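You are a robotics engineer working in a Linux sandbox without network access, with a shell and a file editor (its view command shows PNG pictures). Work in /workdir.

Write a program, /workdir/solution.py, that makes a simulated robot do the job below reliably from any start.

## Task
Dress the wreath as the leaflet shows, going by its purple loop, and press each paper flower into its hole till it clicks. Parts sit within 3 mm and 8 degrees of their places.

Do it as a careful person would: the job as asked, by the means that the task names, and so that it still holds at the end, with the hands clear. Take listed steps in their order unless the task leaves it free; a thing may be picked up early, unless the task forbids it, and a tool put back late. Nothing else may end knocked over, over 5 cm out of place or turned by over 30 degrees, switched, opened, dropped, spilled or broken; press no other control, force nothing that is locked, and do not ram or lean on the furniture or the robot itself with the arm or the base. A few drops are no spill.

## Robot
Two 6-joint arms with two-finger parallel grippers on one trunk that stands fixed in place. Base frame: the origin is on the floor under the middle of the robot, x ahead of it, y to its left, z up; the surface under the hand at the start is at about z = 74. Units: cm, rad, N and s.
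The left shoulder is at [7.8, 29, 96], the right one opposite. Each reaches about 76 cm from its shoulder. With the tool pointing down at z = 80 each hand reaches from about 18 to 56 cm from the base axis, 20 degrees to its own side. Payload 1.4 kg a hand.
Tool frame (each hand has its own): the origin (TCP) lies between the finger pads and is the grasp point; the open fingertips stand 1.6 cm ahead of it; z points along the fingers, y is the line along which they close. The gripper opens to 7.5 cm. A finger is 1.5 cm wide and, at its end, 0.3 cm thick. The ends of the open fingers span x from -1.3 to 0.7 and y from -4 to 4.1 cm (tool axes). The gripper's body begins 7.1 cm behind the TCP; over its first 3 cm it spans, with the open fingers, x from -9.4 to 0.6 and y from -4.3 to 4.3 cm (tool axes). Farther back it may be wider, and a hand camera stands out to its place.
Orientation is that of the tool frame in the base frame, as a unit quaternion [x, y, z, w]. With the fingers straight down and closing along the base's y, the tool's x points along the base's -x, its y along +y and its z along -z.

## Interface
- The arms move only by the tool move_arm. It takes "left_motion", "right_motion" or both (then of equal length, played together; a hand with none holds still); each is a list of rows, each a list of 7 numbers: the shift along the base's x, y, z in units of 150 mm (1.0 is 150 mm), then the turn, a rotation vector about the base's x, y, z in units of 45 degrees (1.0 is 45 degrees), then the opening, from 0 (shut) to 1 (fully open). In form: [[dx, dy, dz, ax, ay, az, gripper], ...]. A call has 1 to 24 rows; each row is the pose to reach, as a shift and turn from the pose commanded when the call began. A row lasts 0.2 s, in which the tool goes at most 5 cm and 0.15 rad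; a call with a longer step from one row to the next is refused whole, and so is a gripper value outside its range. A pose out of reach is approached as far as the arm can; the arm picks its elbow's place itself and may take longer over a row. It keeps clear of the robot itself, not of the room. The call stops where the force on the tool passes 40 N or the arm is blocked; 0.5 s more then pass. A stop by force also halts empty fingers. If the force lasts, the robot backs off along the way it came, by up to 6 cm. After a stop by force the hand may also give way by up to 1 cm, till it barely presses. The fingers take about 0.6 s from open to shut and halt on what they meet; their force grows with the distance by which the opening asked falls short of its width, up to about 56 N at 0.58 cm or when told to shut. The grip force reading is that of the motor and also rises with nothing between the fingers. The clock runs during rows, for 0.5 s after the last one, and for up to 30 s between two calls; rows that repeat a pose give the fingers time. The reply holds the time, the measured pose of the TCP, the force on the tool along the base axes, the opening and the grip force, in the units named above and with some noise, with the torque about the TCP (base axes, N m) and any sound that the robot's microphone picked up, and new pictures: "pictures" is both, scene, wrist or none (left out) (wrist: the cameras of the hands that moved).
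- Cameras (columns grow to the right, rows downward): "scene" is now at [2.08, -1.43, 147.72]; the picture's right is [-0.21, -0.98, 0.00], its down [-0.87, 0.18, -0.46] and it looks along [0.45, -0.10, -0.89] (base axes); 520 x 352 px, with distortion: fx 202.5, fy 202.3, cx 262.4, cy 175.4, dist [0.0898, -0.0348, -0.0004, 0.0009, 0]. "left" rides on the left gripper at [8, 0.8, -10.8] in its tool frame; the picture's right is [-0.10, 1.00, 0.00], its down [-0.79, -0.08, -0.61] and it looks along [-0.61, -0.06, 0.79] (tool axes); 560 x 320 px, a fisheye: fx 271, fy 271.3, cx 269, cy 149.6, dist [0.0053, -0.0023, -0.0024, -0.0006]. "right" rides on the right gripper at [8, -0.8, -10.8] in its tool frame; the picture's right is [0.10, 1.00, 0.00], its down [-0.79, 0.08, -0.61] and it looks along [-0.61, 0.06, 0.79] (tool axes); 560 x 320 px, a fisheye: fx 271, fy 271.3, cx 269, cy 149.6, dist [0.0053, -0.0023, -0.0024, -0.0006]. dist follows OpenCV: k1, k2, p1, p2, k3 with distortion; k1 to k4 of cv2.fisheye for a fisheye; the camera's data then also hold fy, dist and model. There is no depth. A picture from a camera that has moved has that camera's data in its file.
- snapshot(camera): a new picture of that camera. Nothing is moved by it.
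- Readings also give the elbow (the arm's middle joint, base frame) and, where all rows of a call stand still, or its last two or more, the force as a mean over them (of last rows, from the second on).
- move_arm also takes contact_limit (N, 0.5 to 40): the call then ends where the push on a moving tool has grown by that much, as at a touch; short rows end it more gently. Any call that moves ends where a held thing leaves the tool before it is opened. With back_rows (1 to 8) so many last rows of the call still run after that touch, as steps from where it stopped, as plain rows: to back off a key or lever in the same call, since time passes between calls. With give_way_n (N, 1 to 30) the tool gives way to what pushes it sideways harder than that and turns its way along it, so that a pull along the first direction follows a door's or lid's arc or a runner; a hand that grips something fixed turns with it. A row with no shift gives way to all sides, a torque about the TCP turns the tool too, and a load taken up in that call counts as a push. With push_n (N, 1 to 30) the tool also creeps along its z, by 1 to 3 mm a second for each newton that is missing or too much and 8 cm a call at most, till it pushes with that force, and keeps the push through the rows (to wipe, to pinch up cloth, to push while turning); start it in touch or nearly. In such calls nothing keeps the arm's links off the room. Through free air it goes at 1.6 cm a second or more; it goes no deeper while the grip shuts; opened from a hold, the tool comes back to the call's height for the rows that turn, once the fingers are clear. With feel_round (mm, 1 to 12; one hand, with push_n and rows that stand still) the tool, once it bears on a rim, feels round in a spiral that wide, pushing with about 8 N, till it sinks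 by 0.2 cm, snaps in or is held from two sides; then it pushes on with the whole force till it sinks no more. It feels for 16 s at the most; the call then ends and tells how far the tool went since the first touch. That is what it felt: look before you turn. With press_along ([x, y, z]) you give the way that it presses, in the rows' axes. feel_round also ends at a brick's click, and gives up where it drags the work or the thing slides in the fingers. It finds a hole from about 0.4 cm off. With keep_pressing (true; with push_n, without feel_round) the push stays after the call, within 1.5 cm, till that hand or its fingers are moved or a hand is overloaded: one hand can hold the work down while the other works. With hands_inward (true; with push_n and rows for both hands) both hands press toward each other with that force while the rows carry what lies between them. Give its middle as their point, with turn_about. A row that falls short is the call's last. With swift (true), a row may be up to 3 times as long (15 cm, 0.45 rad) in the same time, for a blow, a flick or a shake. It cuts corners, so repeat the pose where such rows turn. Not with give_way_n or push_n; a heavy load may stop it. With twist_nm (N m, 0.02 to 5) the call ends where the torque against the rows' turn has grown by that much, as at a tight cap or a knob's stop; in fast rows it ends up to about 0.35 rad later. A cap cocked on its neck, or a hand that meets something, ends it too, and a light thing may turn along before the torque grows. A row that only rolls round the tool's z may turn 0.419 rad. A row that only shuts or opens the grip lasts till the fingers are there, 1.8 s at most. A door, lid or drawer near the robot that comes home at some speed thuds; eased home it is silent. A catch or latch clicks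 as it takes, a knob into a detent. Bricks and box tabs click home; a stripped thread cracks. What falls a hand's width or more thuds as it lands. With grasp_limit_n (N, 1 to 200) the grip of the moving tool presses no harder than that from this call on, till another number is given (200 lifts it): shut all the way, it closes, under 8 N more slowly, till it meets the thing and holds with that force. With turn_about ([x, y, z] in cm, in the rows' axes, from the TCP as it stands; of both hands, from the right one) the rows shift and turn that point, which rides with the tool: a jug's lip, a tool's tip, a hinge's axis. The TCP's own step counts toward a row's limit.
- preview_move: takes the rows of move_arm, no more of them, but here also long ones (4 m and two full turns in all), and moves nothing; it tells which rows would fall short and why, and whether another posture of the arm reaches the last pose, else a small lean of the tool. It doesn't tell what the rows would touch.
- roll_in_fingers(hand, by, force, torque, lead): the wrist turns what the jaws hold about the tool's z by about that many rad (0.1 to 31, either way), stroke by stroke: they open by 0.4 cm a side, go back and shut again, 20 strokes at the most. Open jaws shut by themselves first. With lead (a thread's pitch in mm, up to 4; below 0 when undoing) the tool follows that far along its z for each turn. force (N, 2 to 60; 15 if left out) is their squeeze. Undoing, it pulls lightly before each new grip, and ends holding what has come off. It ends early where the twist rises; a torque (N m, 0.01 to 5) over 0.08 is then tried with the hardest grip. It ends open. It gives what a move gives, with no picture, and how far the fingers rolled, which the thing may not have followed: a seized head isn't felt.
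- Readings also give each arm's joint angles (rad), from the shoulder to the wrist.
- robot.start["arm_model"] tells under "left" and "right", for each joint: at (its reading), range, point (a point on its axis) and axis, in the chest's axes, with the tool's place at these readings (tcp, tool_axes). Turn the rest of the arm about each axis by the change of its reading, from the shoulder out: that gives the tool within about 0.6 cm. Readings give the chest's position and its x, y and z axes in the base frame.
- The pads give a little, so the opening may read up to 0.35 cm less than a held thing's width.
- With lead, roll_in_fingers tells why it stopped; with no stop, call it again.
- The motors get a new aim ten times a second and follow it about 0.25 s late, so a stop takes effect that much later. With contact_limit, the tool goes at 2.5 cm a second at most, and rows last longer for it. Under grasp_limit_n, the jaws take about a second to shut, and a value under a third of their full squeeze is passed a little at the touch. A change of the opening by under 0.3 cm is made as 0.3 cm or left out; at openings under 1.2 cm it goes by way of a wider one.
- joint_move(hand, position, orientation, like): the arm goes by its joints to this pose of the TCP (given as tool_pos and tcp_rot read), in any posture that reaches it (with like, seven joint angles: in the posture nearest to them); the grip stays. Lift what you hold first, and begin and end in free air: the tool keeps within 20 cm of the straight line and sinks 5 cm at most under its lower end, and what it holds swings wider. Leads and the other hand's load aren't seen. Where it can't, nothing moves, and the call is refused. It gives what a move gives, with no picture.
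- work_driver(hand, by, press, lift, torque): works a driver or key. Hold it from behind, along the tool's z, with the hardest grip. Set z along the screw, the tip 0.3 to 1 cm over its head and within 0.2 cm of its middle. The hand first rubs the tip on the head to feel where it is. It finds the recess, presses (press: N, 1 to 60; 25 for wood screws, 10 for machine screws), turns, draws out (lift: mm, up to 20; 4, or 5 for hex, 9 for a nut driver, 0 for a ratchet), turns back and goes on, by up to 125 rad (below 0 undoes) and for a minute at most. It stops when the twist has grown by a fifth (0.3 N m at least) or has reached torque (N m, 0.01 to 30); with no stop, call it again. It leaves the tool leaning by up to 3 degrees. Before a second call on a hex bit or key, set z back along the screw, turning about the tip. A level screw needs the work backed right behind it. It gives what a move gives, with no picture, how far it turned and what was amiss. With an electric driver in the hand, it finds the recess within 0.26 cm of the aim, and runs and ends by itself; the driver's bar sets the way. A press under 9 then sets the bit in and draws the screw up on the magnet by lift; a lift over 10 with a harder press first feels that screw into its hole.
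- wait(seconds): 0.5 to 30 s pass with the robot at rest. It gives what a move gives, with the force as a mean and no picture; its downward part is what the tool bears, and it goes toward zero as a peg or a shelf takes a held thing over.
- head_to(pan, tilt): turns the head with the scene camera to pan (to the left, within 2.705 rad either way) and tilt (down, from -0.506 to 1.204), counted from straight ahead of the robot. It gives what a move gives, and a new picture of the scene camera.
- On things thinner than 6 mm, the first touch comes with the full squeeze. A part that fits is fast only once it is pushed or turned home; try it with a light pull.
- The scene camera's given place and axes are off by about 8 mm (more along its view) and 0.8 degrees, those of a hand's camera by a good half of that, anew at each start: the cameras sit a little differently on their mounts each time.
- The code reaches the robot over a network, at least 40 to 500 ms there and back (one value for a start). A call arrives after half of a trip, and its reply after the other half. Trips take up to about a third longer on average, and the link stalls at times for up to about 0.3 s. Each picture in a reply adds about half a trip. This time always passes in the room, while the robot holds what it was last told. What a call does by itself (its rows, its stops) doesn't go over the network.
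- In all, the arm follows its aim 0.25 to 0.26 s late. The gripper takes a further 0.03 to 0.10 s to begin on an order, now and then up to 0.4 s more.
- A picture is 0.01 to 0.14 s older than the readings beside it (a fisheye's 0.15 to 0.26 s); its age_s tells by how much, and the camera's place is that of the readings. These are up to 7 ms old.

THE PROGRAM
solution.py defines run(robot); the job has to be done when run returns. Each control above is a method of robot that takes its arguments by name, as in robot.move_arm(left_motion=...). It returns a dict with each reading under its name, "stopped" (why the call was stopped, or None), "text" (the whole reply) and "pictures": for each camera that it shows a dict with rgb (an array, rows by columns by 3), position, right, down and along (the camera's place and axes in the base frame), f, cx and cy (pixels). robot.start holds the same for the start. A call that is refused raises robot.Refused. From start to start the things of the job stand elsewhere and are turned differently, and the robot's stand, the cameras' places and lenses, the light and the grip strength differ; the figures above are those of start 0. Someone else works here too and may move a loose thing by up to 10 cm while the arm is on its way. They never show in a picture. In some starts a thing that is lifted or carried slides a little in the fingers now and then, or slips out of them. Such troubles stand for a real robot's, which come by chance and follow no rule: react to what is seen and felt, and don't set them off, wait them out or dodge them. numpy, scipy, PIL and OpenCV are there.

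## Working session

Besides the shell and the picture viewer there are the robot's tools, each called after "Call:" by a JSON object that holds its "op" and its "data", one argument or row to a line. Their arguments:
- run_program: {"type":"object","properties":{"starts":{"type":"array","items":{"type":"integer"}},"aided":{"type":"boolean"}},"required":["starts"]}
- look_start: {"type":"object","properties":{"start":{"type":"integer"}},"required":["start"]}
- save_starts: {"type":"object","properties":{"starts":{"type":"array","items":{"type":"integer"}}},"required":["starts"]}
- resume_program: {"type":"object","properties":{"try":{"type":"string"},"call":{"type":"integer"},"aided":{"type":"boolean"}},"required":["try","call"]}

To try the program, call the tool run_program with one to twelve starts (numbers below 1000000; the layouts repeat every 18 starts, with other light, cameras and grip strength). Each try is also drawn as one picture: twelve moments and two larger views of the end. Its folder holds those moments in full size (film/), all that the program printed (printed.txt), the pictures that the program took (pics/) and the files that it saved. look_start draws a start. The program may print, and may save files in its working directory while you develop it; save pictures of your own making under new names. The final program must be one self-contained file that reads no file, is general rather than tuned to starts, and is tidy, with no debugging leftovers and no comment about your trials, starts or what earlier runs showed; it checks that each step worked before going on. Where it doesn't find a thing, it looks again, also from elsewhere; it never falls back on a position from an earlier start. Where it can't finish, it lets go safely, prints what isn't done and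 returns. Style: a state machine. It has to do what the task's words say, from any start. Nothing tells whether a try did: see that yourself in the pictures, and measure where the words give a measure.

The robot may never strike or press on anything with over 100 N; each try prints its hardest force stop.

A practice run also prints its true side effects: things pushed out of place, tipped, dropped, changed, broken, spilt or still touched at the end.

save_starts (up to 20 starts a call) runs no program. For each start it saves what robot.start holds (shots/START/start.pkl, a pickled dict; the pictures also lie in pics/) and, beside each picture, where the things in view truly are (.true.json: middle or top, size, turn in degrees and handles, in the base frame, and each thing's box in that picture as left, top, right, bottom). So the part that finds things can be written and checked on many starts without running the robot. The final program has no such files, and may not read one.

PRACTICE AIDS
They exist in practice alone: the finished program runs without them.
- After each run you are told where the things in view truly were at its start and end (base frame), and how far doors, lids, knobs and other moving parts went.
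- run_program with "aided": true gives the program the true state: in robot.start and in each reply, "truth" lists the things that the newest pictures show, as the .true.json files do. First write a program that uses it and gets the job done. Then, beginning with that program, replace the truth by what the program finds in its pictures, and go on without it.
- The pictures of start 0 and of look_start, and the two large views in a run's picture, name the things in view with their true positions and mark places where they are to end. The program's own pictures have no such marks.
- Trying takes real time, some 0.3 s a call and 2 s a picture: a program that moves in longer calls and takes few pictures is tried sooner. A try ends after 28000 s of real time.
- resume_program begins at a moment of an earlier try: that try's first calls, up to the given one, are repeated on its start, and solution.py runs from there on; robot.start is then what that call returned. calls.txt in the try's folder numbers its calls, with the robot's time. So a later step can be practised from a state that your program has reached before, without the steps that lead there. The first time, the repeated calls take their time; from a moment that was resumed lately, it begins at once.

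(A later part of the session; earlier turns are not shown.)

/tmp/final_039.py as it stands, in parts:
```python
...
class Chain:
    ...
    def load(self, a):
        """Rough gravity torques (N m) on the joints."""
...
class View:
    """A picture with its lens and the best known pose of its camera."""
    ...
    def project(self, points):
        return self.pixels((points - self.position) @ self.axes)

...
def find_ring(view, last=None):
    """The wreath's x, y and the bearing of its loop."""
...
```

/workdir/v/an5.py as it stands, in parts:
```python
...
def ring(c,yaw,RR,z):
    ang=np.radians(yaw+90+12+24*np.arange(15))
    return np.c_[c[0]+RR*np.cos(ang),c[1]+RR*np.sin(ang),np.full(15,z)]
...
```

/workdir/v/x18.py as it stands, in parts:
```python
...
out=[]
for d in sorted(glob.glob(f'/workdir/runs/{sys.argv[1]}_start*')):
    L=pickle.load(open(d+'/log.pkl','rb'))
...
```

```bash
cd /workdir && cp /tmp/final_039.py solution.py && cmp solution.py runs/039_start554319/solution.py && cat > /tmp/ends.py <<'E'
import sys, glob, cv2, json, numpy as np
exec(open('/tmp/final_039.py').read())
tiles = []
for d in sorted(glob.glob(f'/workdir/runs/{sys.argv[1]}_start*')):
    f = max(glob.glob(d + '/pics/*_scene.png'), key=lambda s: int(s.split('/')[-1].split('_')[0]))
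    pic = json.load(open(f[:-3] + 'json')); bgr = cv2.imread(f); pic['rgb'] = bgr[..., ::-1]
    v = View(pic); ring = find_ring(v)
    x, y = np.meshgrid(np.linspace(20, -20, 360), np.linspace(20, -20, 360), indexing='ij')
    im = cv2.remap(bgr, v.project(np.dstack([ring[0] + x, ring[1] + y, 0 * x + 77.5])).astype(np.float32), None, cv2.INTER_CUBIC)
    cv2.putText(im, d.split('start')[1], (4, 18), 0, 0.6, (0, 255, 255), 2); tiles.append(im)
while len(tiles) % 4: tiles.append(0 * tiles[0])
cv2.imwrite('/tmp/a.png', np.vstack([np.hstack(tiles[i:i + 4]) for i in range(0, len(tiles), 4)]))
E
python3 /tmp/ends.py 039
```

```text
(no output)
```

View /tmp/a.png

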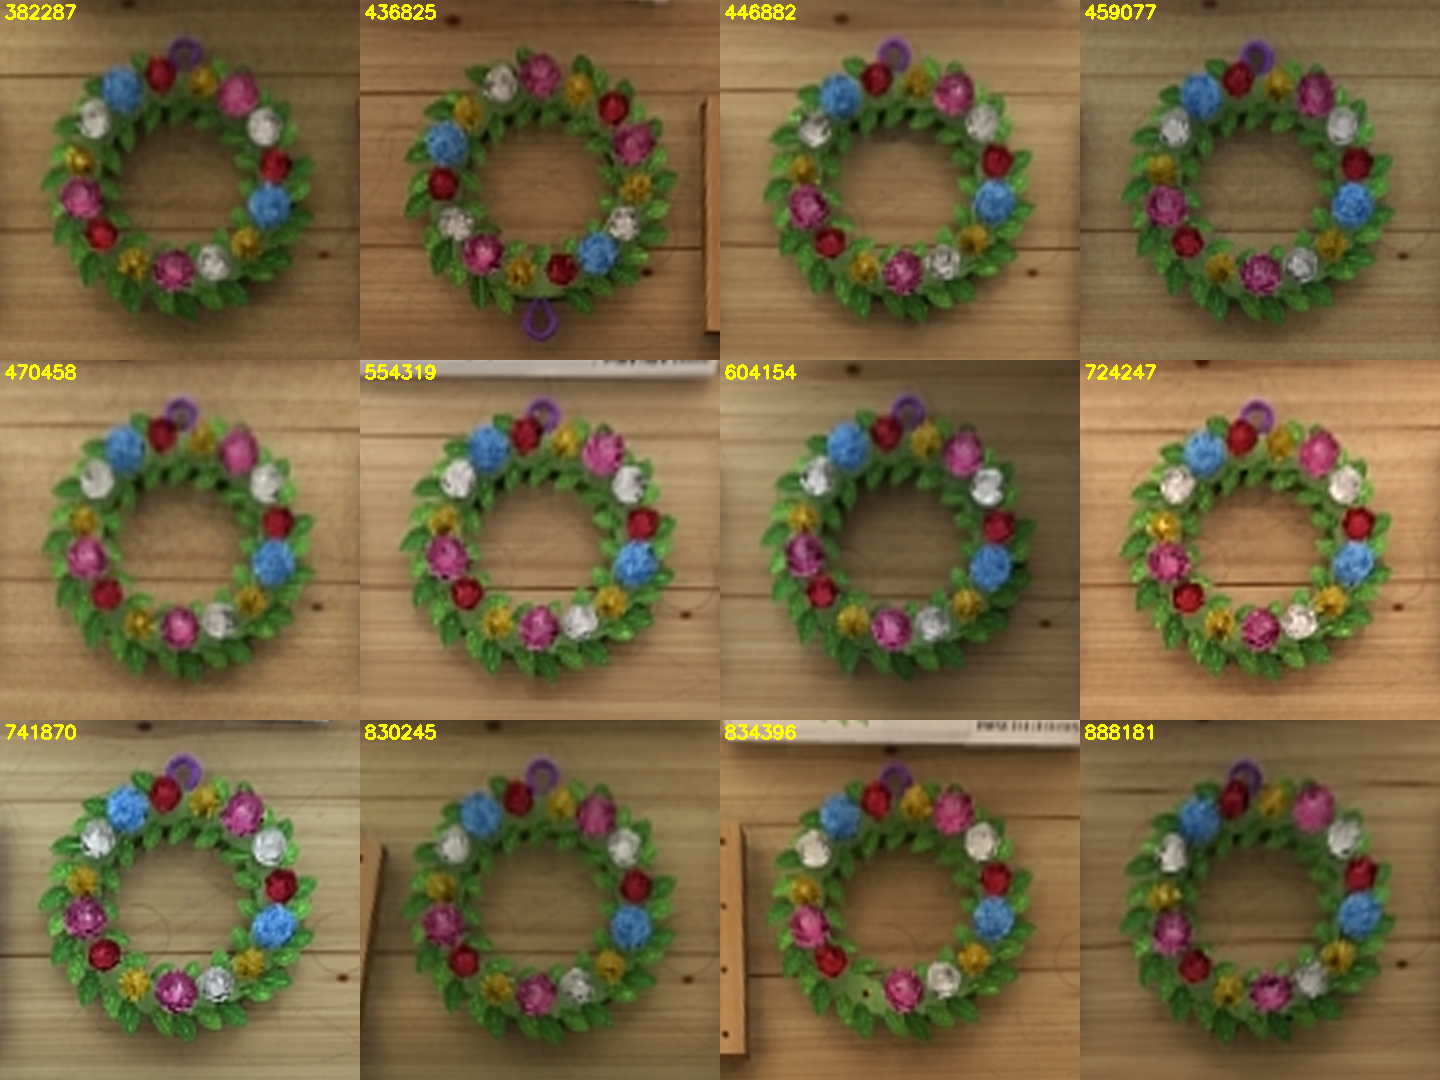

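Call:
{"op": "run_program", "data": {
  "starts": [447412,607530,543266,499840,550743,539309,318246,965119,271836,690062,912457,355683],
  "aided": false
}}

```text
start 447412: the program ran to its end; ended at 2300 s after 1191 calls; force stops 0; side effects: none; picture: runs/044_start447412/film.png
truly, at the start (base frame, cm): leafy wreath ring middle [43.8, -4.1, 75.2], turned 2.0 degrees; peony head middle [71.8, 22.8, 76.5], turned -41.0 degrees; rose head middle [39.2, -50.2, 75.2], turned -104.0 degrees; chrysanthemum head middle [67.8, -36.9, 76.2], turned 25.0 degrees; hydrangea head middle [58.1, 24.7, 77.4], turned -90.0 degrees; rose head middle [31.3, -41.7, 75.2], turned -4.0 degrees; rose head middle [36.4, 33.9, 75.2], turned 76.0 degrees; peony head middle [29.4, -28.6, 76.5], turned 140.0 degrees; chrysanthemum head middle [30.2, 20.6, 76.2], turned -91.0 degrees; rose head middle [43.3, 24.7, 77.1], turned -90.0 degrees; hydrangea head middle [61.3, -37.3, 76.6], turned -91.0 degrees; rose head middle [66.6, -26.5, 75.2], turned -21.0 degrees; chrysanthemum head middle [54.2, 35.6, 76.2], turned -12.0 degrees; peony head middle [50.2, -52.1, 76.5], turned -138.0 degrees; rose head middle [63.2, 2.4, 75.2], turned -94.0 degrees; chrysanthemum head middle [43.7, 34.1, 76.2], turned -19.0 degrees
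truly, at the end (base frame, cm): leafy wreath ring middle [43.9, -4.2, 75.2], turned 3.0 degrees; peony head middle [44.6, -16.0, 77.0], turned -52.0 degrees; rose head middle [53.0, 0.7, 76.8], turned 140.0 degrees; chrysanthemum head middle [52.4, -12.0, 76.7], turned -3.0 degrees; hydrangea head middle [37.2, 3.1, 77.1], turned -63.0 degrees; rose head middle [36.4, -12.9, 76.8], turned -85.0 degrees; rose head middle [34.4, -0.4, 76.8], turned 82.0 degrees; peony head middle [34.0, -9.1, 77.0], turned -67.0 degrees; chrysanthemum head middle [33.2, -4.7, 76.7], turned -159.0 degrees; rose head middle [41.2, 5.2, 76.8], turned -112.0 degrees; hydrangea head middle [54.5, -8.0, 77.1], turned -23.0 degrees; rose head middle [49.0, -14.8, 76.8], turned -128.0 degrees; chrysanthemum head middle [40.2, -15.3, 76.7], turned -138.0 degrees; peony head middle [49.9, 3.9, 77.0], turned -6.0 degrees; rose head middle [54.7, -3.5, 76.8], turned -48.0 degrees; chrysanthemum head middle [45.7, 5.5, 76.7], turned -35.0 degrees
Every flower has clicked into its hole.

start 607530: the program ran to its end; ended at 1806 s after 877 calls; force stops 0; side effects: none; picture: runs/044_start607530/film.png
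truly, at the start (base frame, cm): leafy wreath ring middle [43.5, 2.1, 75.2], turned -90.0 degrees; peony head middle [61.6, 41.8, 76.5], turned -136.0 degrees; rose head middle [50.7, -38.5, 75.2], turned 137.0 degrees; chrysanthemum head middle [48.4, -17.7, 76.2], turned -115.0 degrees; hydrangea head middle [68.0, 22.7, 76.6], turned 85.0 degrees; rose head middle [62.5, -29.9, 75.2], turned 43.0 degrees; rose head middle [61.8, 33.0, 75.2], turned 101.0 degrees; peony head middle [26.3, -38.7, 76.5], turned 96.0 degrees; chrysanthemum head middle [53.8, 23.7, 76.2], turned -78.0 degrees; rose head middle [41.0, 40.8, 76.3], turned 84.0 degrees; hydrangea head middle [25.1, -17.7, 76.6], turned 82.0 degrees; rose head middle [34.1, -18.3, 75.2], turned 7.0 degrees; chrysanthemum head middle [23.3, 40.3, 76.2], turned -75.0 degrees; peony head middle [36.1, -40.2, 76.5], turned 36.0 degrees; rose head middle [52.2, 46.1, 75.2], turned -11.0 degrees; chrysanthemum head middle [44.6, 22.1, 76.2], turned 127.0 degrees
truly, at the end (base frame, cm): leafy wreath ring middle [44.0, 2.4, 75.2], turned -89.0 degrees; peony head middle [51.8, -4.0, 77.0], turned 149.0 degrees; rose head middle [48.3, 11.7, 76.8], turned 142.0 degrees; chrysanthemum head middle [35.9, -5.8, 76.7], turned -151.0 degrees; hydrangea head middle [39.8, -8.0, 77.1], turned 117.0 degrees; rose head middle [53.5, 4.7, 76.8], turned -159.0 degrees; rose head middle [48.5, -7.0, 76.8], turned 103.0 degrees; peony head middle [39.5, 12.5, 77.0], turned -102.0 degrees; chrysanthemum head middle [53.6, 0.2, 76.7], turned -27.0 degrees; rose head middle [44.3, -8.5, 76.8], turned 172.0 degrees; hydrangea head middle [51.7, 8.7, 77.1], turned 131.0 degrees; rose head middle [33.2, -2.3, 76.8], turned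 -154.0 degrees; chrysanthemum head middle [33.1, 6.5, 76.7], turned 112.0 degrees; peony head middle [32.2, 2.1, 77.0], turned 162.0 degrees; rose head middle [35.7, 10.2, 76.8], turned 144.0 degrees; chrysanthemum head middle [44.0, 13.0, 76.7], turned -134.0 degrees
Every flower has clicked into its hole.

start 543266: the program ran to its end; ended at 1996 s after 881 calls; force stops 0; side effects: none; picture: runs/044_start543266/film.png
truly, at the start (base frame, cm): leafy wreath ring middle [49.1, 5.3, 75.2], turned -95.0 degrees; peony head middle [29.4, 29.1, 76.5], turned -92.0 degrees; rose head middle [29.6, -27.3, 75.2], turned -106.0 degrees; chrysanthemum head middle [48.7, -16.0, 76.2], turned 8.0 degrees; hydrangea head middle [51.5, 45.4, 76.6], turned 79.0 degrees; rose head middle [33.6, -37.1, 76.3], turned -89.0 degrees; rose head middle [43.4, 27.0, 77.1], turned -92.0 degrees; peony head middle [43.9, -40.1, 76.5], turned -147.0 degrees; chrysanthemum head middle [58.2, 26.6, 77.0], turned -92.0 degrees; rose head middle [42.0, 37.9, 76.2], turned 51.0 degrees; hydrangea head middle [64.8, -17.4, 76.6], turned 161.0 degrees; rose head middle [55.6, -40.7, 75.2], turned -1.0 degrees; chrysanthemum head middle [75.4, 22.2, 76.2], turned 65.0 degrees; peony head middle [32.9, -16.4, 76.5], turned 158.0 degrees; rose head middle [62.0, 34.8, 76.2], turned -32.0 degrees; chrysanthemum head middle [31.1, 46.7, 76.2], turned 8.0 degrees
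truly, at the end (base frame, cm): leafy wreath ring middle [48.9, 5.3, 75.2], turned -94.0 degrees; peony head middle [37.2, 6.2, 77.0], turned 3.0 degrees; rose head middle [37.7, 1.7, 76.8], turned -90.0 degrees; chrysanthemum head middle [40.1, -2.1, 76.7], turned -18.0 degrees; hydrangea head middle [57.1, 11.0, 77.1], turned 28.0 degrees; rose head middle [41.4, 13.9, 76.8], turned -178.0 degrees; rose head middle [54.0, 14.2, 76.8], turned -158.0 degrees; peony head middle [56.1, -1.7, 77.0], turned -25.0 degrees; chrysanthemum head middle [49.9, 15.9, 76.7], turned -120.0 degrees; rose head middle [58.6, 6.7, 76.8], turned 120.0 degrees; hydrangea head middle [43.8, -4.7, 77.1], turned 163.0 degrees; rose head middle [52.6, -4.4, 76.8], turned -159.0 degrees; chrysanthemum head middle [38.4, 10.5, 76.7], turned -3.0 degrees; peony head middle [45.4, 15.8, 77.0], turned 135.0 degrees; rose head middle [48.2, -5.5, 76.8], turned -61.0 degrees; chrysanthemum head middle [58.3, 2.2, 76.7], turned -151.0 degrees
Every flower has clicked into its hole.

start 499840: the program ran to its end; ended at 2175 s after 998 calls; force stops 0; side effects: none; picture: runs/044_start499840/film.png
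truly, at the start (base frame, cm): leafy wreath ring middle [48.5, -7.9, 75.2], turned -90.0 degrees; peony head middle [28.6, 17.1, 76.5], turned -2.0 degrees; rose head middle [29.8, -41.4, 75.2], turned -2.0 degrees; chrysanthemum head middle [33.1, -52.3, 76.2], turned 154.0 degrees; hydrangea head middle [58.1, 24.7, 77.4], turned -90.0 degrees; rose head middle [41.6, -27.8, 76.2], turned 104.0 degrees; rose head middle [57.9, 11.1, 75.2], turned -79.0 degrees; peony head middle [51.7, -29.0, 76.5], turned 54.0 degrees; chrysanthemum head middle [47.2, 31.3, 76.2], turned 117.0 degrees; rose head middle [37.8, 32.7, 75.2], turned 143.0 degrees; hydrangea head middle [65.1, -51.6, 76.6], turned 160.0 degrees; rose head middle [52.3, -48.4, 75.2], turned 117.0 degrees; chrysanthemum head middle [62.1, 32.8, 76.2], turned 10.0 degrees; peony head middle [67.1, -30.7, 76.5], turned 175.0 degrees; rose head middle [64.5, 20.9, 75.2], turned -157.0 degrees; chrysanthemum head middle [69.8, 14.2, 76.2], turned -112.0 degrees
truly, at the end (base frame, cm): leafy wreath ring middle [48.6, -7.9, 75.2], turned -90.0 degrees; peony head middle [36.8, -7.9, 77.0], turned 154.0 degrees; rose head middle [37.7, -12.3, 76.8], turned -142.0 degrees; chrysanthemum head middle [40.3, -15.9, 76.7], turned 161.0 degrees; hydrangea head middle [44.2, -18.2, 77.1], turned -73.0 degrees; rose head middle [58.2, -5.8, 76.8], turned -152.0 degrees; rose head middle [53.1, 1.4, 76.8], turned 135.0 degrees; peony head middle [44.4, 2.3, 77.0], turned -23.0 degrees; chrysanthemum head middle [48.8, 2.8, 76.7], turned 117.0 degrees; rose head middle [40.5, 0.1, 76.8], turned -138.0 degrees; hydrangea head middle [56.4, -1.7, 77.1], turned -101.0 degrees; rose head middle [53.0, -17.3, 76.8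], turned -164.0 degrees; chrysanthemum head middle [58.2, -10.3, 76.7], turned 94.0 degrees; peony head middle [56.3, -14.4, 77.0], turned -149.0 degrees; rose head middle [48.7, -18.7, 76.8], turned -144.0 degrees; chrysanthemum head middle [37.8, -3.5, 76.7], turned -177.0 degrees
Every flower has clicked into its hole.

start 550743: the program ran to its end; ended at 2515 s after 1047 calls; force stops 0; side effects: none; picture: runs/044_start550743/film.png
truly, at the start (base frame, cm): leafy wreath ring middle [48.5, -7.9, 75.2], turned -90.0 degrees; peony head middle [30.2, 28.7, 76.5], turned 178.0 degrees; rose head middle [66.9, -35.7, 75.2], turned -47.0 degrees; chrysanthemum head middle [46.0, -27.3, 76.2], turned 5.0 degrees; hydrangea head middle [66.8, 24.3, 76.6], turned 9.0 degrees; rose head middle [73.1, -37.0, 75.2], turned 162.0 degrees; rose head middle [68.8, 7.7, 75.2], turned -91.0 degrees; peony head middle [48.0, -50.5, 76.5], turned 86.0 degrees; chrysanthemum head middle [67.5, 14.0, 76.2], turned 0.0 degrees; rose head middle [31.6, 11.2, 75.2], turned -150.0 degrees; hydrangea head middle [63.7, -50.4, 76.6], turned 178.0 degrees; rose head middle [35.6, -49.6, 75.2], turned 110.0 degrees; chrysanthemum head middle [38.7, 31.6, 76.2], turned 111.0 degrees; peony head middle [29.0, -38.9, 76.5], turned 9.0 degrees; rose head middle [58.5, 34.1, 75.2], turned 115.0 degrees; chrysanthemum head middle [53.2, 8.8, 76.3], turned -132.0 degrees
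truly, at the end (base frame, cm): leafy wreath ring middle [49.0, -8.5, 75.2], turned -89.0 degrees; peony head middle [44.5, 1.5, 77.0], turned -132.0 degrees; rose head middle [53.2, 0.8, 76.8], turned 106.0 degrees; chrysanthemum head middle [41.0, -16.8, 76.7], turned -61.0 degrees; hydrangea head middle [44.9, -19.0, 77.1], turned 22.0 degrees; rose head middle [49.4, -19.4, 76.8], turned -126.0 degrees; rose head middle [53.6, -17.9, 76.8], turned -70.0 degrees; peony head middle [56.9, -14.8, 77.0], turned -122.0 degrees; chrysanthemum head middle [38.1, -4.5, 76.7], turned -117.0 degrees; rose head middle [58.5, -6.2, 76.8], turned 152.0 degrees; hydrangea head middle [56.6, -2.1, 77.1], turned -90.0 degrees; rose head middle [38.2, -13.3, 76.8], turned -96.0 degrees; chrysanthemum head middle [58.6, -10.7, 76.7], turned -151.0 degrees; peony head middle [37.2, -8.9, 77.0], turned 5.0 degrees; rose head middle [40.6, -0.8, 76.8], turned 94.0 degrees; chrysanthemum head middle [48.9, 2.1, 76.7], turned 159.0 degrees
Every flower has clicked into its hole.

start 539309: the program ran to its end; ended at 2011 s after 838 calls; force stops 0; side effects: none; picture: runs/044_start539309/film.png
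truly, at the start (base frame, cm): leafy wreath ring middle [48.5, 7.1, 75.2], turned -90.0 degrees; peony head middle [41.2, 28.9, 76.5], turned -101.0 degrees; rose head middle [57.8, -12.0, 75.2], turned 43.0 degrees; chrysanthemum head middle [57.3, -37.8, 76.2], turned -28.0 degrees; hydrangea head middle [35.0, 45.3, 75.6], turned 175.0 degrees; rose head middle [69.7, -19.2, 75.2], turned -79.0 degrees; rose head middle [53.8, 26.4, 75.2], turned -179.0 degrees; peony head middle [34.3, -36.9, 76.5], turned 160.0 degrees; chrysanthemum head middle [70.3, 38.8, 76.2], turned 84.0 degrees; rose head middle [29.1, 27.3, 75.2], turned 14.0 degrees; hydrangea head middle [54.4, -30.1, 76.6], turned -12.0 degrees; rose head middle [44.0, -14.1, 75.2], turned -50.0 degrees; chrysanthemum head middle [56.2, 44.8, 76.2], turned -114.0 degrees; peony head middle [71.9, -25.9, 76.5], turned -84.0 degrees; rose head middle [41.0, 51.5, 75.2], turned -21.0 degrees; chrysanthemum head middle [67.3, 29.7, 76.2], turned 107.0 degrees
truly, at the end (base frame, cm): leafy wreath ring middle [48.6, 7.2, 75.2], turned -91.0 degrees; peony head middle [36.8, 7.3, 77.0], turned -68.0 degrees; rose head middle [52.9, -2.3, 76.8], turned -154.0 degrees; chrysanthemum head middle [40.3, -0.8, 76.7], turned -62.0 degrees; hydrangea head middle [56.4, 13.4, 77.1], turned 33.0 degrees; rose head middle [48.6, -3.6, 76.8], turned -99.0 degrees; rose head middle [53.1, 16.4, 76.8], turned 137.0 degrees; peony head middle [56.3, 0.7, 77.0], turned -116.0 degrees; chrysanthemum head middle [48.9, 17.9, 76.7], turned 64.0 degrees; rose head middle [40.5, 15.2, 76.8], turned -177.0 degrees; hydrangea head middle [44.2, -3.1, 77.1], turned -99.0 degrees; rose head middle [37.7, 2.8, 76.8],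 turned -180.0 degrees; chrysanthemum head middle [58.2, 4.8, 76.7], turned 159.0 degrees; peony head middle [44.4, 17.4, 77.0], turned -33.0 degrees; rose head middle [58.2, 9.2, 76.8], turned 114.0 degrees; chrysanthemum head middle [37.8, 11.6, 76.7], turned 60.0 degrees
Every flower has clicked into its hole.

start 318246: the program ran to its end; ended at 1976 s after 864 calls; force stops 0; side effects: none; picture: runs/044_start318246/film.png
truly, at the start (base frame, cm): leafy wreath ring middle [51.6, 1.9, 75.2], turned -89.0 degrees; peony head middle [29.7, 22.3, 76.5], turned 167.0 degrees; rose head middle [28.4, -24.8, 75.2], turned -162.0 degrees; chrysanthemum head middle [72.4, -38.6, 76.2], turned 82.0 degrees; hydrangea head middle [67.4, 34.6, 76.6], turned -114.0 degrees; rose head middle [29.8, -13.3, 75.2], turned -118.0 degrees; rose head middle [36.5, 33.3, 76.2], turned 133.0 degrees; peony head middle [59.2, -46.2, 76.5], turned -105.0 degrees; chrysanthemum head middle [62.9, 25.9, 76.2], turned 106.0 degrees; rose head middle [43.5, 41.7, 75.2], turned 16.0 degrees; hydrangea head middle [42.8, -47.7, 76.6], turned -57.0 degrees; rose head middle [50.6, -18.6, 75.2], turned 63.0 degrees; chrysanthemum head middle [30.5, 15.5, 76.2], turned 82.0 degrees; peony head middle [64.8, -19.5, 76.5], turned -2.0 degrees; rose head middle [29.2, 30.5, 75.2], turned -2.0 degrees; chrysanthemum head middle [50.7, 22.3, 77.0], turned -90.0 degrees
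truly, at the end (base frame, cm): leafy wreath ring middle [51.5, 1.5, 75.2], turned -87.0 degrees; peony head middle [39.7, 0.9, 77.0], turned 50.0 degrees; rose head middle [40.9, -3.4, 76.8], turned 165.0 degrees; chrysanthemum head middle [40.5, 5.3, 76.7], turned 142.0 degrees; hydrangea head middle [47.6, -9.0, 77.1], turned -110.0 degrees; rose head middle [52.1, -9.3, 76.8], turned -70.0 degrees; rose head middle [55.5, 11.0, 76.8], turned 137.0 degrees; peony head middle [46.7, 11.5, 77.0], turned 3.0 degrees; chrysanthemum head middle [51.2, 12.2, 76.7], turned 69.0 degrees; rose head middle [42.9, 9.1, 76.8], turned -147.0 degrees; hydrangea head middle [59.0, 8.1, 77.1], turned -117.0 degrees; rose head middle [56.3, -7.7, 76.8], turned -150.0 degrees; chrysanthemum head middle [61.2, -0.4, 76.7], turned -173.0 degrees; peony head middle [59.5, -4.6, 77.0], turned -4.0 degrees; rose head middle [61.0, 4.1, 76.8], turned 116.0 degrees; chrysanthemum head middle [43.7, -6.9, 76.7], turned -145.0 degrees
Every flower has clicked into its hole.

start 965119: the program ran to its end; ended at 1966 s after 874 calls; force stops 0; side effects: none; picture: runs/044_start965119/film.png
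truly, at the start (base frame, cm): leafy wreath ring middle [39.7, 7.2, 75.2], turned -90.0 degrees; peony head middle [44.6, 45.0, 76.5], turned 179.0 degrees; rose head middle [43.5, -34.8, 75.2], turned -105.0 degrees; chrysanthemum head middle [20.1, -18.1, 76.2], turned 67.0 degrees; hydrangea head middle [44.8, 34.8, 77.4], turned -99.0 degrees; rose head middle [17.9, -9.5, 75.2], turned -91.0 degrees; rose head middle [53.2, 35.6, 75.2], turned -166.0 degrees; peony head middle [30.4, -33.0, 76.5], turned 76.0 degrees; chrysanthemum head middle [24.8, 18.9, 76.1], turned 121.0 degrees; rose head middle [35.1, 45.7, 75.2], turned 159.0 degrees; hydrangea head middle [48.1, -25.7, 77.4], turned -90.0 degrees; rose head middle [32.0, -14.7, 76.2], turned 132.0 degrees; chrysanthemum head middle [37.5, 35.9, 77.0], turned -99.0 degrees; peony head middle [55.0, -15.8, 76.5], turned 40.0 degrees; rose head middle [22.0, 44.7, 75.2], turned -75.0 degrees; chrysanthemum head middle [62.6, 42.0, 76.2], turned 126.0 degrees
truly, at the end (base frame, cm): leafy wreath ring middle [39.7, 7.6, 75.2], turned -89.0 degrees; peony head middle [35.3, 17.7, 77.0], turned -97.0 degrees; rose head middle [44.2, -1.8, 76.8], turned -111.0 degrees; chrysanthemum head middle [31.6, -0.6, 76.7], turned -38.0 degrees; hydrangea head middle [47.4, 14.0, 77.1], turned 157.0 degrees; rose head middle [49.2, 9.9, 76.8], turned 142.0 degrees; rose head middle [44.0, 16.9, 76.8], turned 105.0 degrees; peony head middle [27.9, 7.4, 77.0], turned 102.0 degrees; chrysanthemum head middle [39.7, 18.3, 76.7], turned 121.0 degrees; rose head middle [40.0, -3.2, 76.8], turned 149.0 degrees; hydrangea head middle [35.5, -2.8, 77.1], turned 43.0 degrees; rose head middle [28.9, 3.0, 76.8], turned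 25.0 degrees; chrysanthemum head middle [28.8, 11.8, 76.7], turned -3.0 degrees; peony head middle [47.5, 1.3, 77.0], turned 123.0 degrees; rose head middle [31.4, 15.5, 76.8], turned -118.0 degrees; chrysanthemum head middle [49.3, 5.4, 76.7], turned 87.0 degrees
Every flower has clicked into its hole.

start 271836: the program ran to its end; ended at 2217 s after 1005 calls; force stops 0; side effects: none; picture: runs/044_start271836/film.png
truly, at the start (base frame, cm): leafy wreath ring middle [39.1, -11.9, 75.2], turned -88.0 degrees; peony head middle [55.8, 21.3, 76.5], turned 144.0 degrees; rose head middle [49.1, -53.8, 75.2], turned 94.0 degrees; chrysanthemum head middle [62.0, -38.5, 76.2], turned 137.0 degrees; hydrangea head middle [30.1, 27.7, 76.6], turned -4.0 degrees; rose head middle [23.8, -55.2, 75.2], turned -127.0 degrees; rose head middle [39.2, 27.5, 75.2], turned -9.0 degrees; peony head middle [48.7, -33.1, 76.5], turned -136.0 degrees; chrysanthemum head middle [20.1, 8.4, 76.2], turned -178.0 degrees; rose head middle [33.3, 19.7, 77.1], turned -90.0 degrees; hydrangea head middle [52.2, -47.0, 76.6], turned 178.0 degrees; rose head middle [19.3, -43.3, 75.2], turned -95.0 degrees; chrysanthemum head middle [56.0, 12.2, 76.2], turned -117.0 degrees; peony head middle [32.5, -55.5, 76.5], turned -72.0 degrees; rose head middle [22.4, 22.1, 76.2], turned 170.0 degrees; chrysanthemum head middle [42.6, 8.5, 76.2], turned 31.0 degrees
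truly, at the end (base frame, cm): leafy wreath ring middle [39.4, -12.9, 75.2], turned -85.0 degrees; peony head middle [47.7, -18.7, 77.0], turned 122.0 degrees; rose head middle [44.6, -22.0, 76.8], turned -141.0 degrees; chrysanthemum head middle [49.1, -14.4, 76.7], turned 152.0 degrees; hydrangea head middle [46.5, -6.0, 77.1], turned 34.0 degrees; rose head middle [40.5, -23.7, 76.8], turned 175.0 degrees; rose head middle [42.9, -3.3, 76.8], turned 108.0 degrees; peony head middle [27.7, -14.1, 77.0], turned 97.0 degrees; chrysanthemum head middle [31.9, -21.8, 76.7], turned 12.0 degrees; rose head middle [48.7, -10.0, 76.8], turned 139.0 degrees; hydrangea head middle [36.0, -23.7, 77.1], turned -147.0 degrees; rose head middle [29.0, -18.4, 76.8], turned 151.0 degrees; chrysanthemum head middle [38.6, -2.3, 76.7], turned -158.0 degrees; peony head middle [34.2, -3.2, 77.0], turned 103.0 degrees; rose head middle [30.5, -5.8, 76.8], turned 97.0 degrees; chrysanthemum head middle [28.2, -9.6, 76.7], turned -141.0 degrees
Every flower has clicked into its hole.

start 690062: the program ran to its end; ended at 1987 s after 917 calls; force stops 0; side effects: none; picture: runs/044_start690062/film.png
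truly, at the start (base frame, cm): leafy wreath ring middle [41.6, -3.6, 75.2], turned -89.0 degrees; peony head middle [21.5, 21.5, 76.5], turned 87.0 degrees; rose head middle [59.8, -38.5, 75.2], turned -177.0 degrees; chrysanthemum head middle [20.4, -21.6, 76.2], turned 100.0 degrees; hydrangea head middle [49.8, 36.5, 76.6], turned -52.0 degrees; rose head middle [20.4, -35.7, 76.3], turned 159.0 degrees; rose head middle [28.0, 15.0, 76.3], turned -99.0 degrees; peony head middle [23.2, -46.5, 76.5], turned -65.0 degrees; chrysanthemum head middle [60.6, 25.6, 76.2], turned 53.0 degrees; rose head middle [36.0, 39.3, 75.2], turned -92.0 degrees; hydrangea head middle [57.9, -27.2, 76.6], turned 47.0 degrees; rose head middle [52.8, -47.5, 75.2], turned 79.0 degrees; chrysanthemum head middle [42.7, 37.4, 76.2], turned -2.0 degrees; peony head middle [31.0, -42.1, 76.5], turned 177.0 degrees; rose head middle [29.8, 40.8, 75.2], turned 77.0 degrees; chrysanthemum head middle [47.0, 17.1, 76.2], turned 18.0 degrees
truly, at the end (base frame, cm): leafy wreath ring middle [41.5, -3.7, 75.2], turned -91.0 degrees; peony head middle [37.3, 6.5, 77.0], turned 131.0 degrees; rose head middle [46.0, 5.5, 76.8], turned 115.0 degrees; chrysanthemum head middle [33.2, -11.7, 76.7], turned -66.0 degrees; hydrangea head middle [37.0, -14.0, 77.1], turned -49.0 degrees; rose head middle [51.1, -1.7, 76.8], turned 31.0 degrees; rose head middle [30.6, -8.1, 76.8], turned -129.0 degrees; peony head middle [29.7, -3.7, 77.0], turned 143.0 degrees; chrysanthemum head middle [51.0, -6.2, 76.7], turned 40.0 degrees; rose head middle [33.4, 4.3, 76.8], turned 98.0 degrees; hydrangea head middle [49.3, 2.4, 77.1], turned 78.0 degrees; rose head middle [45.8, -13.2, 76.8], turned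 -135.0 degrees; chrysanthemum head middle [30.7, 0.7, 76.7], turned -17.0 degrees; peony head middle [49.1, -10.3, 77.0], turned 162.0 degrees; rose head middle [41.5, -14.6, 76.8], turned 103.0 degrees; chrysanthemum head middle [41.8, 6.9, 76.7], turned 42.0 degrees
Every flower has clicked into its hole.

start 912457: the program ran to its end; ended at 1533 s after 765 calls; force stops 0; side effects: none; picture: runs/044_start912457/film.png
truly, at the start (base frame, cm): leafy wreath ring middle [39.6, -2.4, 75.2], turned 88.0 degrees; peony head middle [23.0, 42.2, 76.5], turned -149.0 degrees; rose head middle [33.3, -30.7, 77.1], turned -90.0 degrees; chrysanthemum head middle [20.9, -23.0, 76.2], turned 24.0 degrees; hydrangea head middle [40.1, 43.5, 76.6], turned -96.0 degrees; rose head middle [34.8, -42.3, 75.2], turned -102.0 degrees; rose head middle [37.0, 17.6, 75.2], turned -164.0 degrees; peony head middle [61.7, -36.2, 76.5], turned 16.0 degrees; chrysanthemum head middle [46.3, 19.6, 76.2], turned -4.0 degrees; rose head middle [24.4, 20.5, 75.2], turned 72.0 degrees; hydrangea head middle [44.8, -41.3, 76.6], turned 22.0 degrees; rose head middle [24.7, -36.9, 75.2], turned 45.0 degrees; chrysanthemum head middle [63.1, 37.2, 76.2], turned 177.0 degrees; peony head middle [58.8, -25.9, 76.5], turned 136.0 degrees; rose head middle [33.8, 47.7, 75.2], turned 70.0 degrees; chrysanthemum head middle [55.8, 38.6, 76.2], turned 140.0 degrees
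truly, at the end (base frame, cm): leafy wreath ring middle [39.8, -2.5, 75.2], turned 88.0 degrees; peony head middle [51.6, -2.9, 77.0], turned 41.0 degrees; rose head middle [35.0, -11.5, 76.8], turned -103.0 degrees; chrysanthemum head middle [50.5, -7.2, 76.7], turned -162.0 degrees; hydrangea head middle [44.6, 7.7, 77.1], turned -84.0 degrees; rose head middle [30.1, -4.2, 76.8], turned -81.0 degrees; rose head middle [35.8, 7.1, 76.8], turned 73.0 degrees; peony head middle [43.7, -12.8, 77.0], turned 81.0 degrees; chrysanthemum head middle [48.3, 5.3, 76.7], turned -37.0 degrees; rose head middle [40.1, 8.3, 76.8], turned 134.0 degrees; hydrangea head middle [31.8, -8.4, 77.1], turned 123.0 degrees; rose head middle [50.8, 1.5, 76.8], turned -142.0 degrees; chrysanthemum head middle [39.2, -13.1, 76.7], turned 87.0 degrees; peony head middle [32.3, 4.3, 77.0], turned -92.0 degrees; rose head middle [47.7, -10.8, 76.8], turned -164.0 degrees; chrysanthemum head middle [30.3, 0.3, 76.7], turned 70.0 degrees
Every flower has clicked into its hole.

start 355683: the program ran to its end; ended at 2256 s after 893 calls; force stops 0; side effects: none; picture: runs/044_start355683/film.png
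truly, at the start (base frame, cm): leafy wreath ring middle [43.5, 7.1, 75.2], turned -90.0 degrees; peony head middle [25.5, 29.3, 76.5], turned 165.0 degrees; rose head middle [27.4, -33.6, 75.2], turned 96.0 degrees; chrysanthemum head middle [51.0, -32.5, 76.2], turned -129.0 degrees; hydrangea head middle [40.2, 52.8, 76.6], turned -50.0 degrees; rose head middle [24.0, -20.7, 76.3], turned -177.0 degrees; rose head middle [34.1, 26.1, 75.2], turned -78.0 degrees; peony head middle [37.6, -12.2, 75.5], turned -60.0 degrees; chrysanthemum head middle [61.1, 28.1, 76.2], turned 28.0 degrees; rose head middle [38.0, 45.3, 75.2], turned 9.0 degrees; hydrangea head middle [40.1, -28.6, 75.6], turned 180.0 degrees; rose head middle [36.6, -38.4, 75.2], turned 99.0 degrees; chrysanthemum head middle [45.1, 48.6, 76.2], turned 116.0 degrees; peony head middle [61.6, -18.0, 76.5], turned 68.0 degrees; rose head middle [25.7, 40.1, 75.2], turned -119.0 degrees; chrysanthemum head middle [51.7, 23.6, 76.2], turned -29.0 degrees
truly, at the end (base frame, cm): leafy wreath ring middle [37.1, 6.5, 75.2], turned -91.0 degrees; peony head middle [32.8, 16.8, 77.0], turned 122.0 degrees; rose head middle [26.1, 2.2, 76.8], turned -26.0 degrees; chrysanthemum head middle [28.7, -1.5, 76.7], turned 22.0 degrees; hydrangea head middle [44.8, 12.7, 77.1], turned -114.0 degrees; rose head middle [46.6, 8.6, 76.8], turned -65.0 degrees; rose head middle [41.5, 15.8, 76.8], turned 87.0 degrees; peony head middle [25.2, 6.6, 77.0], turned -32.0 degrees; chrysanthemum head middle [46.6, 4.1, 76.7], turned -54.0 degrees; rose head middle [37.1, -4.3, 76.8], turned 75.0 degrees; hydrangea head middle [32.6, -3.8, 77.1], turned 28.0 degrees; rose head middle [41.3, -3.0, 76.8], turned -139.0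 degrees; chrysanthemum head middle [37.3, 17.2, 76.7], turned -34.0 degrees; peony head middle [44.7, 0.0, 77.0], turned 124.0 degrees; rose head middle [28.9, 14.6, 76.8], turned -105.0 degrees; chrysanthemum head middle [26.2, 11.0, 76.7], turned 44.0 degrees
Every flower has clicked into its hole.
```

```bash
cd /workdir && python3 /tmp/ends.py 044 && cmp solution.py runs/044_start447412/solution.py && echo same && wc -l solution.py
```

```text
same
1949 solution.py
```

View /tmp/a.png

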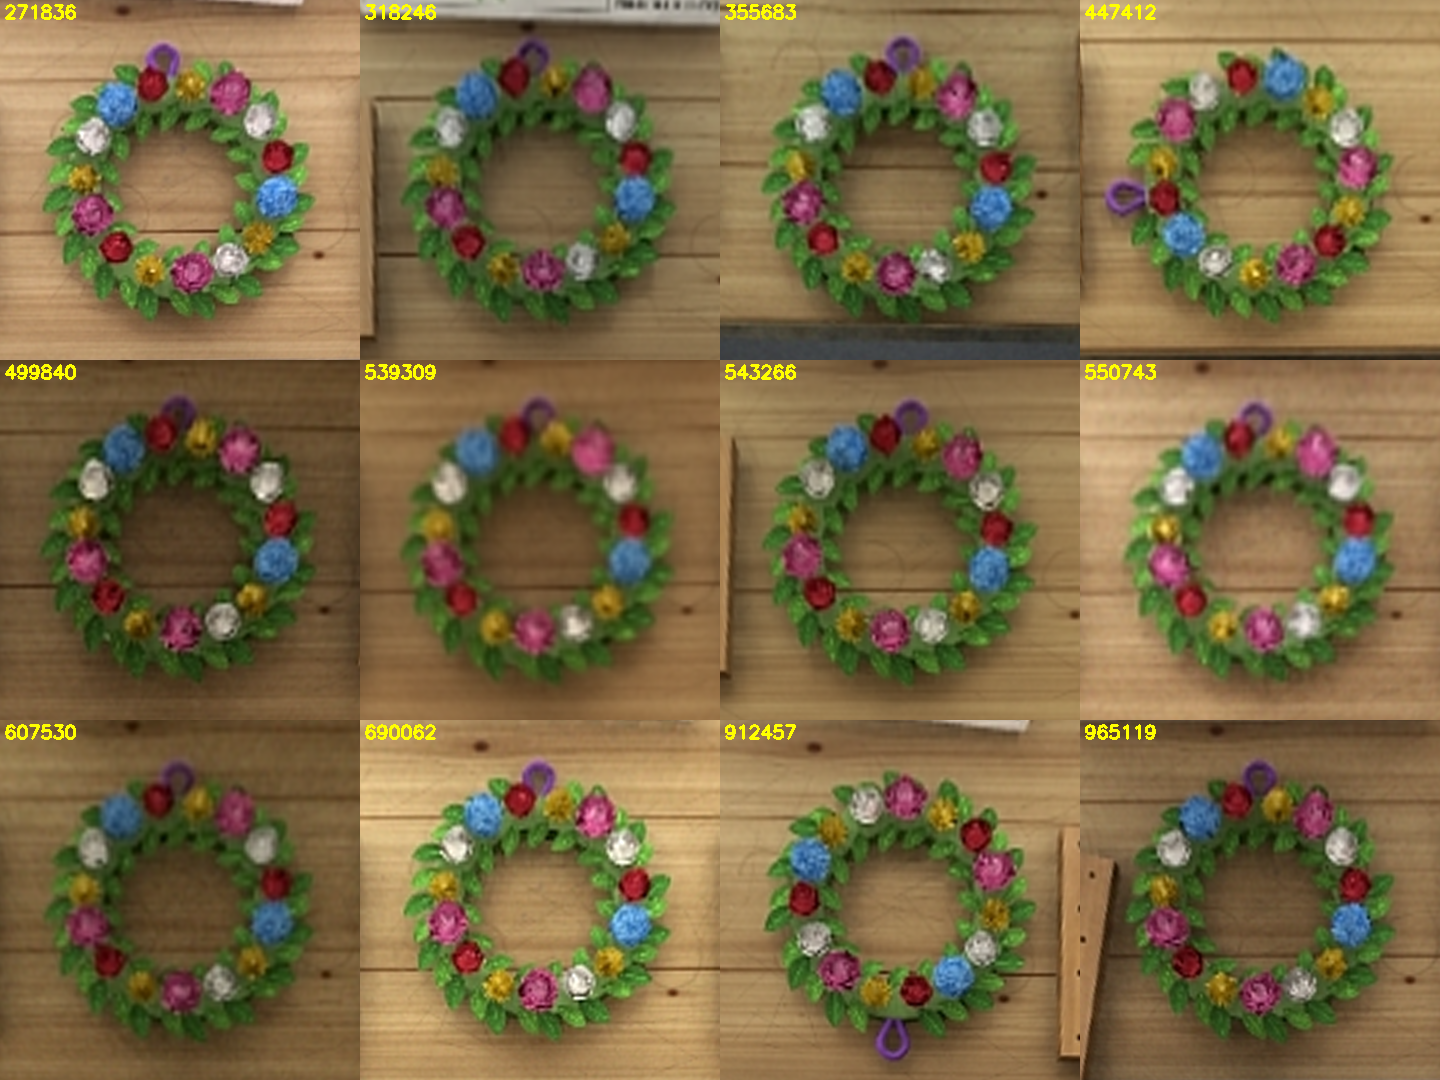

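View /workdir/runs/044_start355683/film.png

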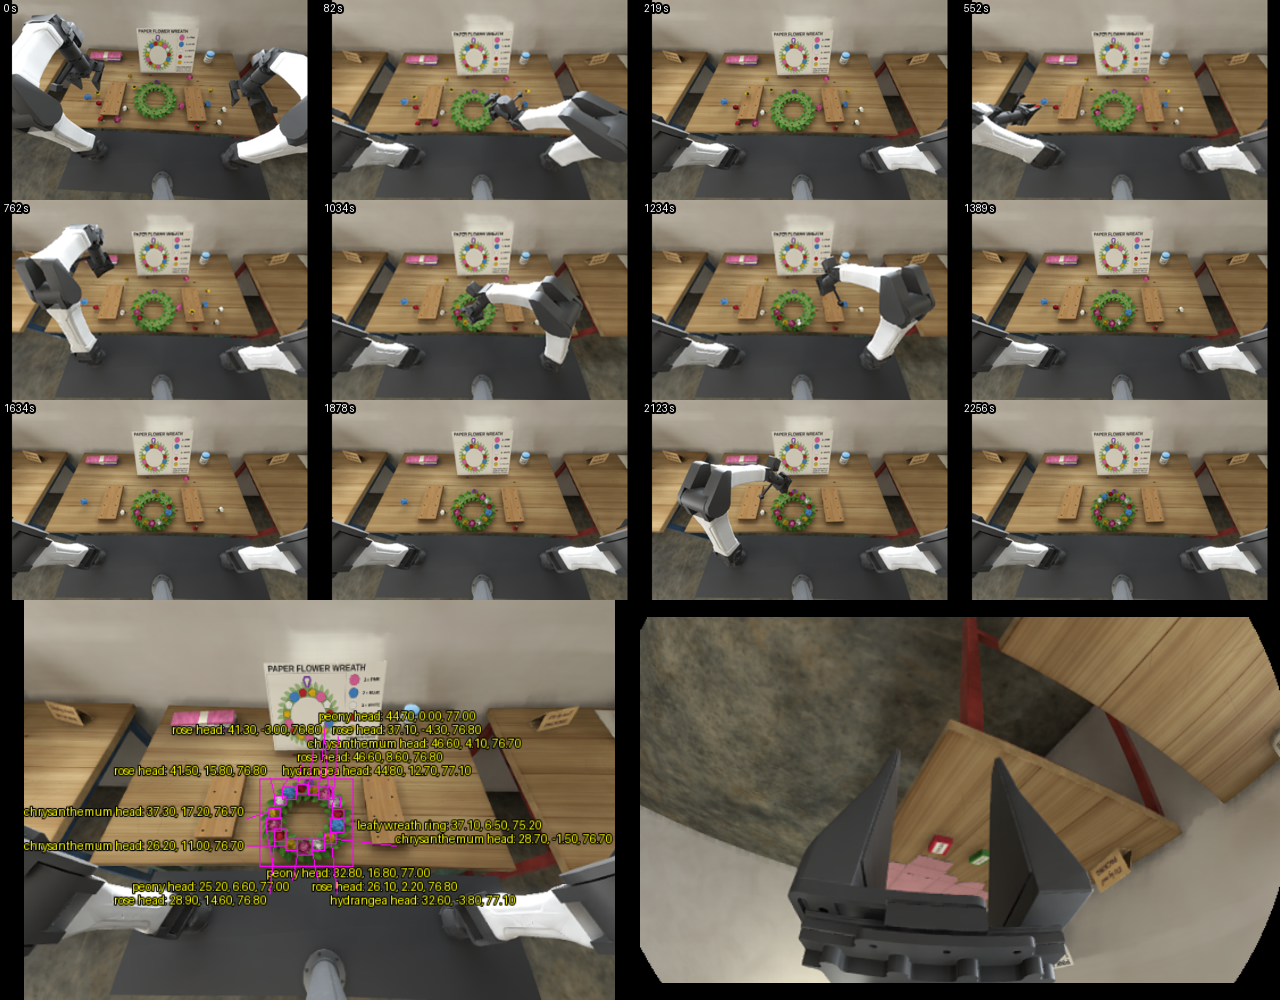

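```bash
cd /workdir && cat > /tmp/track.py <<'E'
import sys, glob, cv2, json, numpy as np
exec(open('/tmp/final_039.py').read())
d = sys.argv[1]; last = None
fs = sorted(glob.glob(d + '/pics/*_scene.png'), key=lambda s: int(s.split('/')[-1].split('_')[0]))
for f in fs[1:14]:
    pic = json.load(open(f[:-3] + 'json')); pic['rgb'] = cv2.imread(f)[..., ::-1]
    ring = find_ring(View(pic), last); last = ring if ring is not None else last
    print(f.split('/')[-1], None if ring is None else ring.round(2))
E
python3 /tmp/track.py runs/044_start355683; ls runs/044_start355683/pics/*.png | sed 's/.*pics\///' | sort -n | head -50 | tr '\n' ' '
```

```text
009_scene.png [43.    6.01  0.  ]
010_scene.png [42.99  5.97  0.  ]
011_scene.png [4.298e+01 5.980e+00 1.000e-02]
044_scene.png [4.301e+01 5.950e+00 1.000e-02]
077_scene.png [ 3.65e+01  5.70e+00 -2.00e-02]
078_scene.png [ 3.65e+01  5.70e+00 -2.00e-02]
079_scene.png [ 3.65e+01  5.71e+00 -2.00e-02]
111_scene.png [ 3.651e+01  5.690e+00 -1.000e-02]
140_scene.png [ 3.651e+01  5.720e+00 -2.000e-02]
163_scene.png [ 3.648e+01  5.620e+00 -1.000e-02]
189_scene.png [ 3.648e+01  5.500e+00 -1.000e-02]
214_scene.png [3.63e+01 5.21e+00 3.00e-02]
233_scene.png [ 3.649e+01  5.500e+00 -1.000e-02]
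000_left.png 000_right.png 000_scene.png 009_scene.png 010_scene.png 011_scene.png 015_left.png 019_left.png 023_left.png 027_left.png 031_left.png 035_left.png 039_left.png 044_scene.png 049_right.png 053_right.png 057_right.png 061_right.png 065_right.png 069_right.png 073_right.png 077_scene.png 078_scene.png 079_scene.png 082_left.png 086_left.png 090_left.png 094_left.png 099_left.png 111_scene.png 114_left.png 118_left.png 122_left.png 125_left.png 130_left.png 140_scene.png 143_left.png 147_left.png 150_left.png 154_left.png 158_left.png 162_left.png 163_scene.png 165_left.png 169_left.png 171_left.png 173_left.png 177_left.png 189_scene.png 192_left.png 
```

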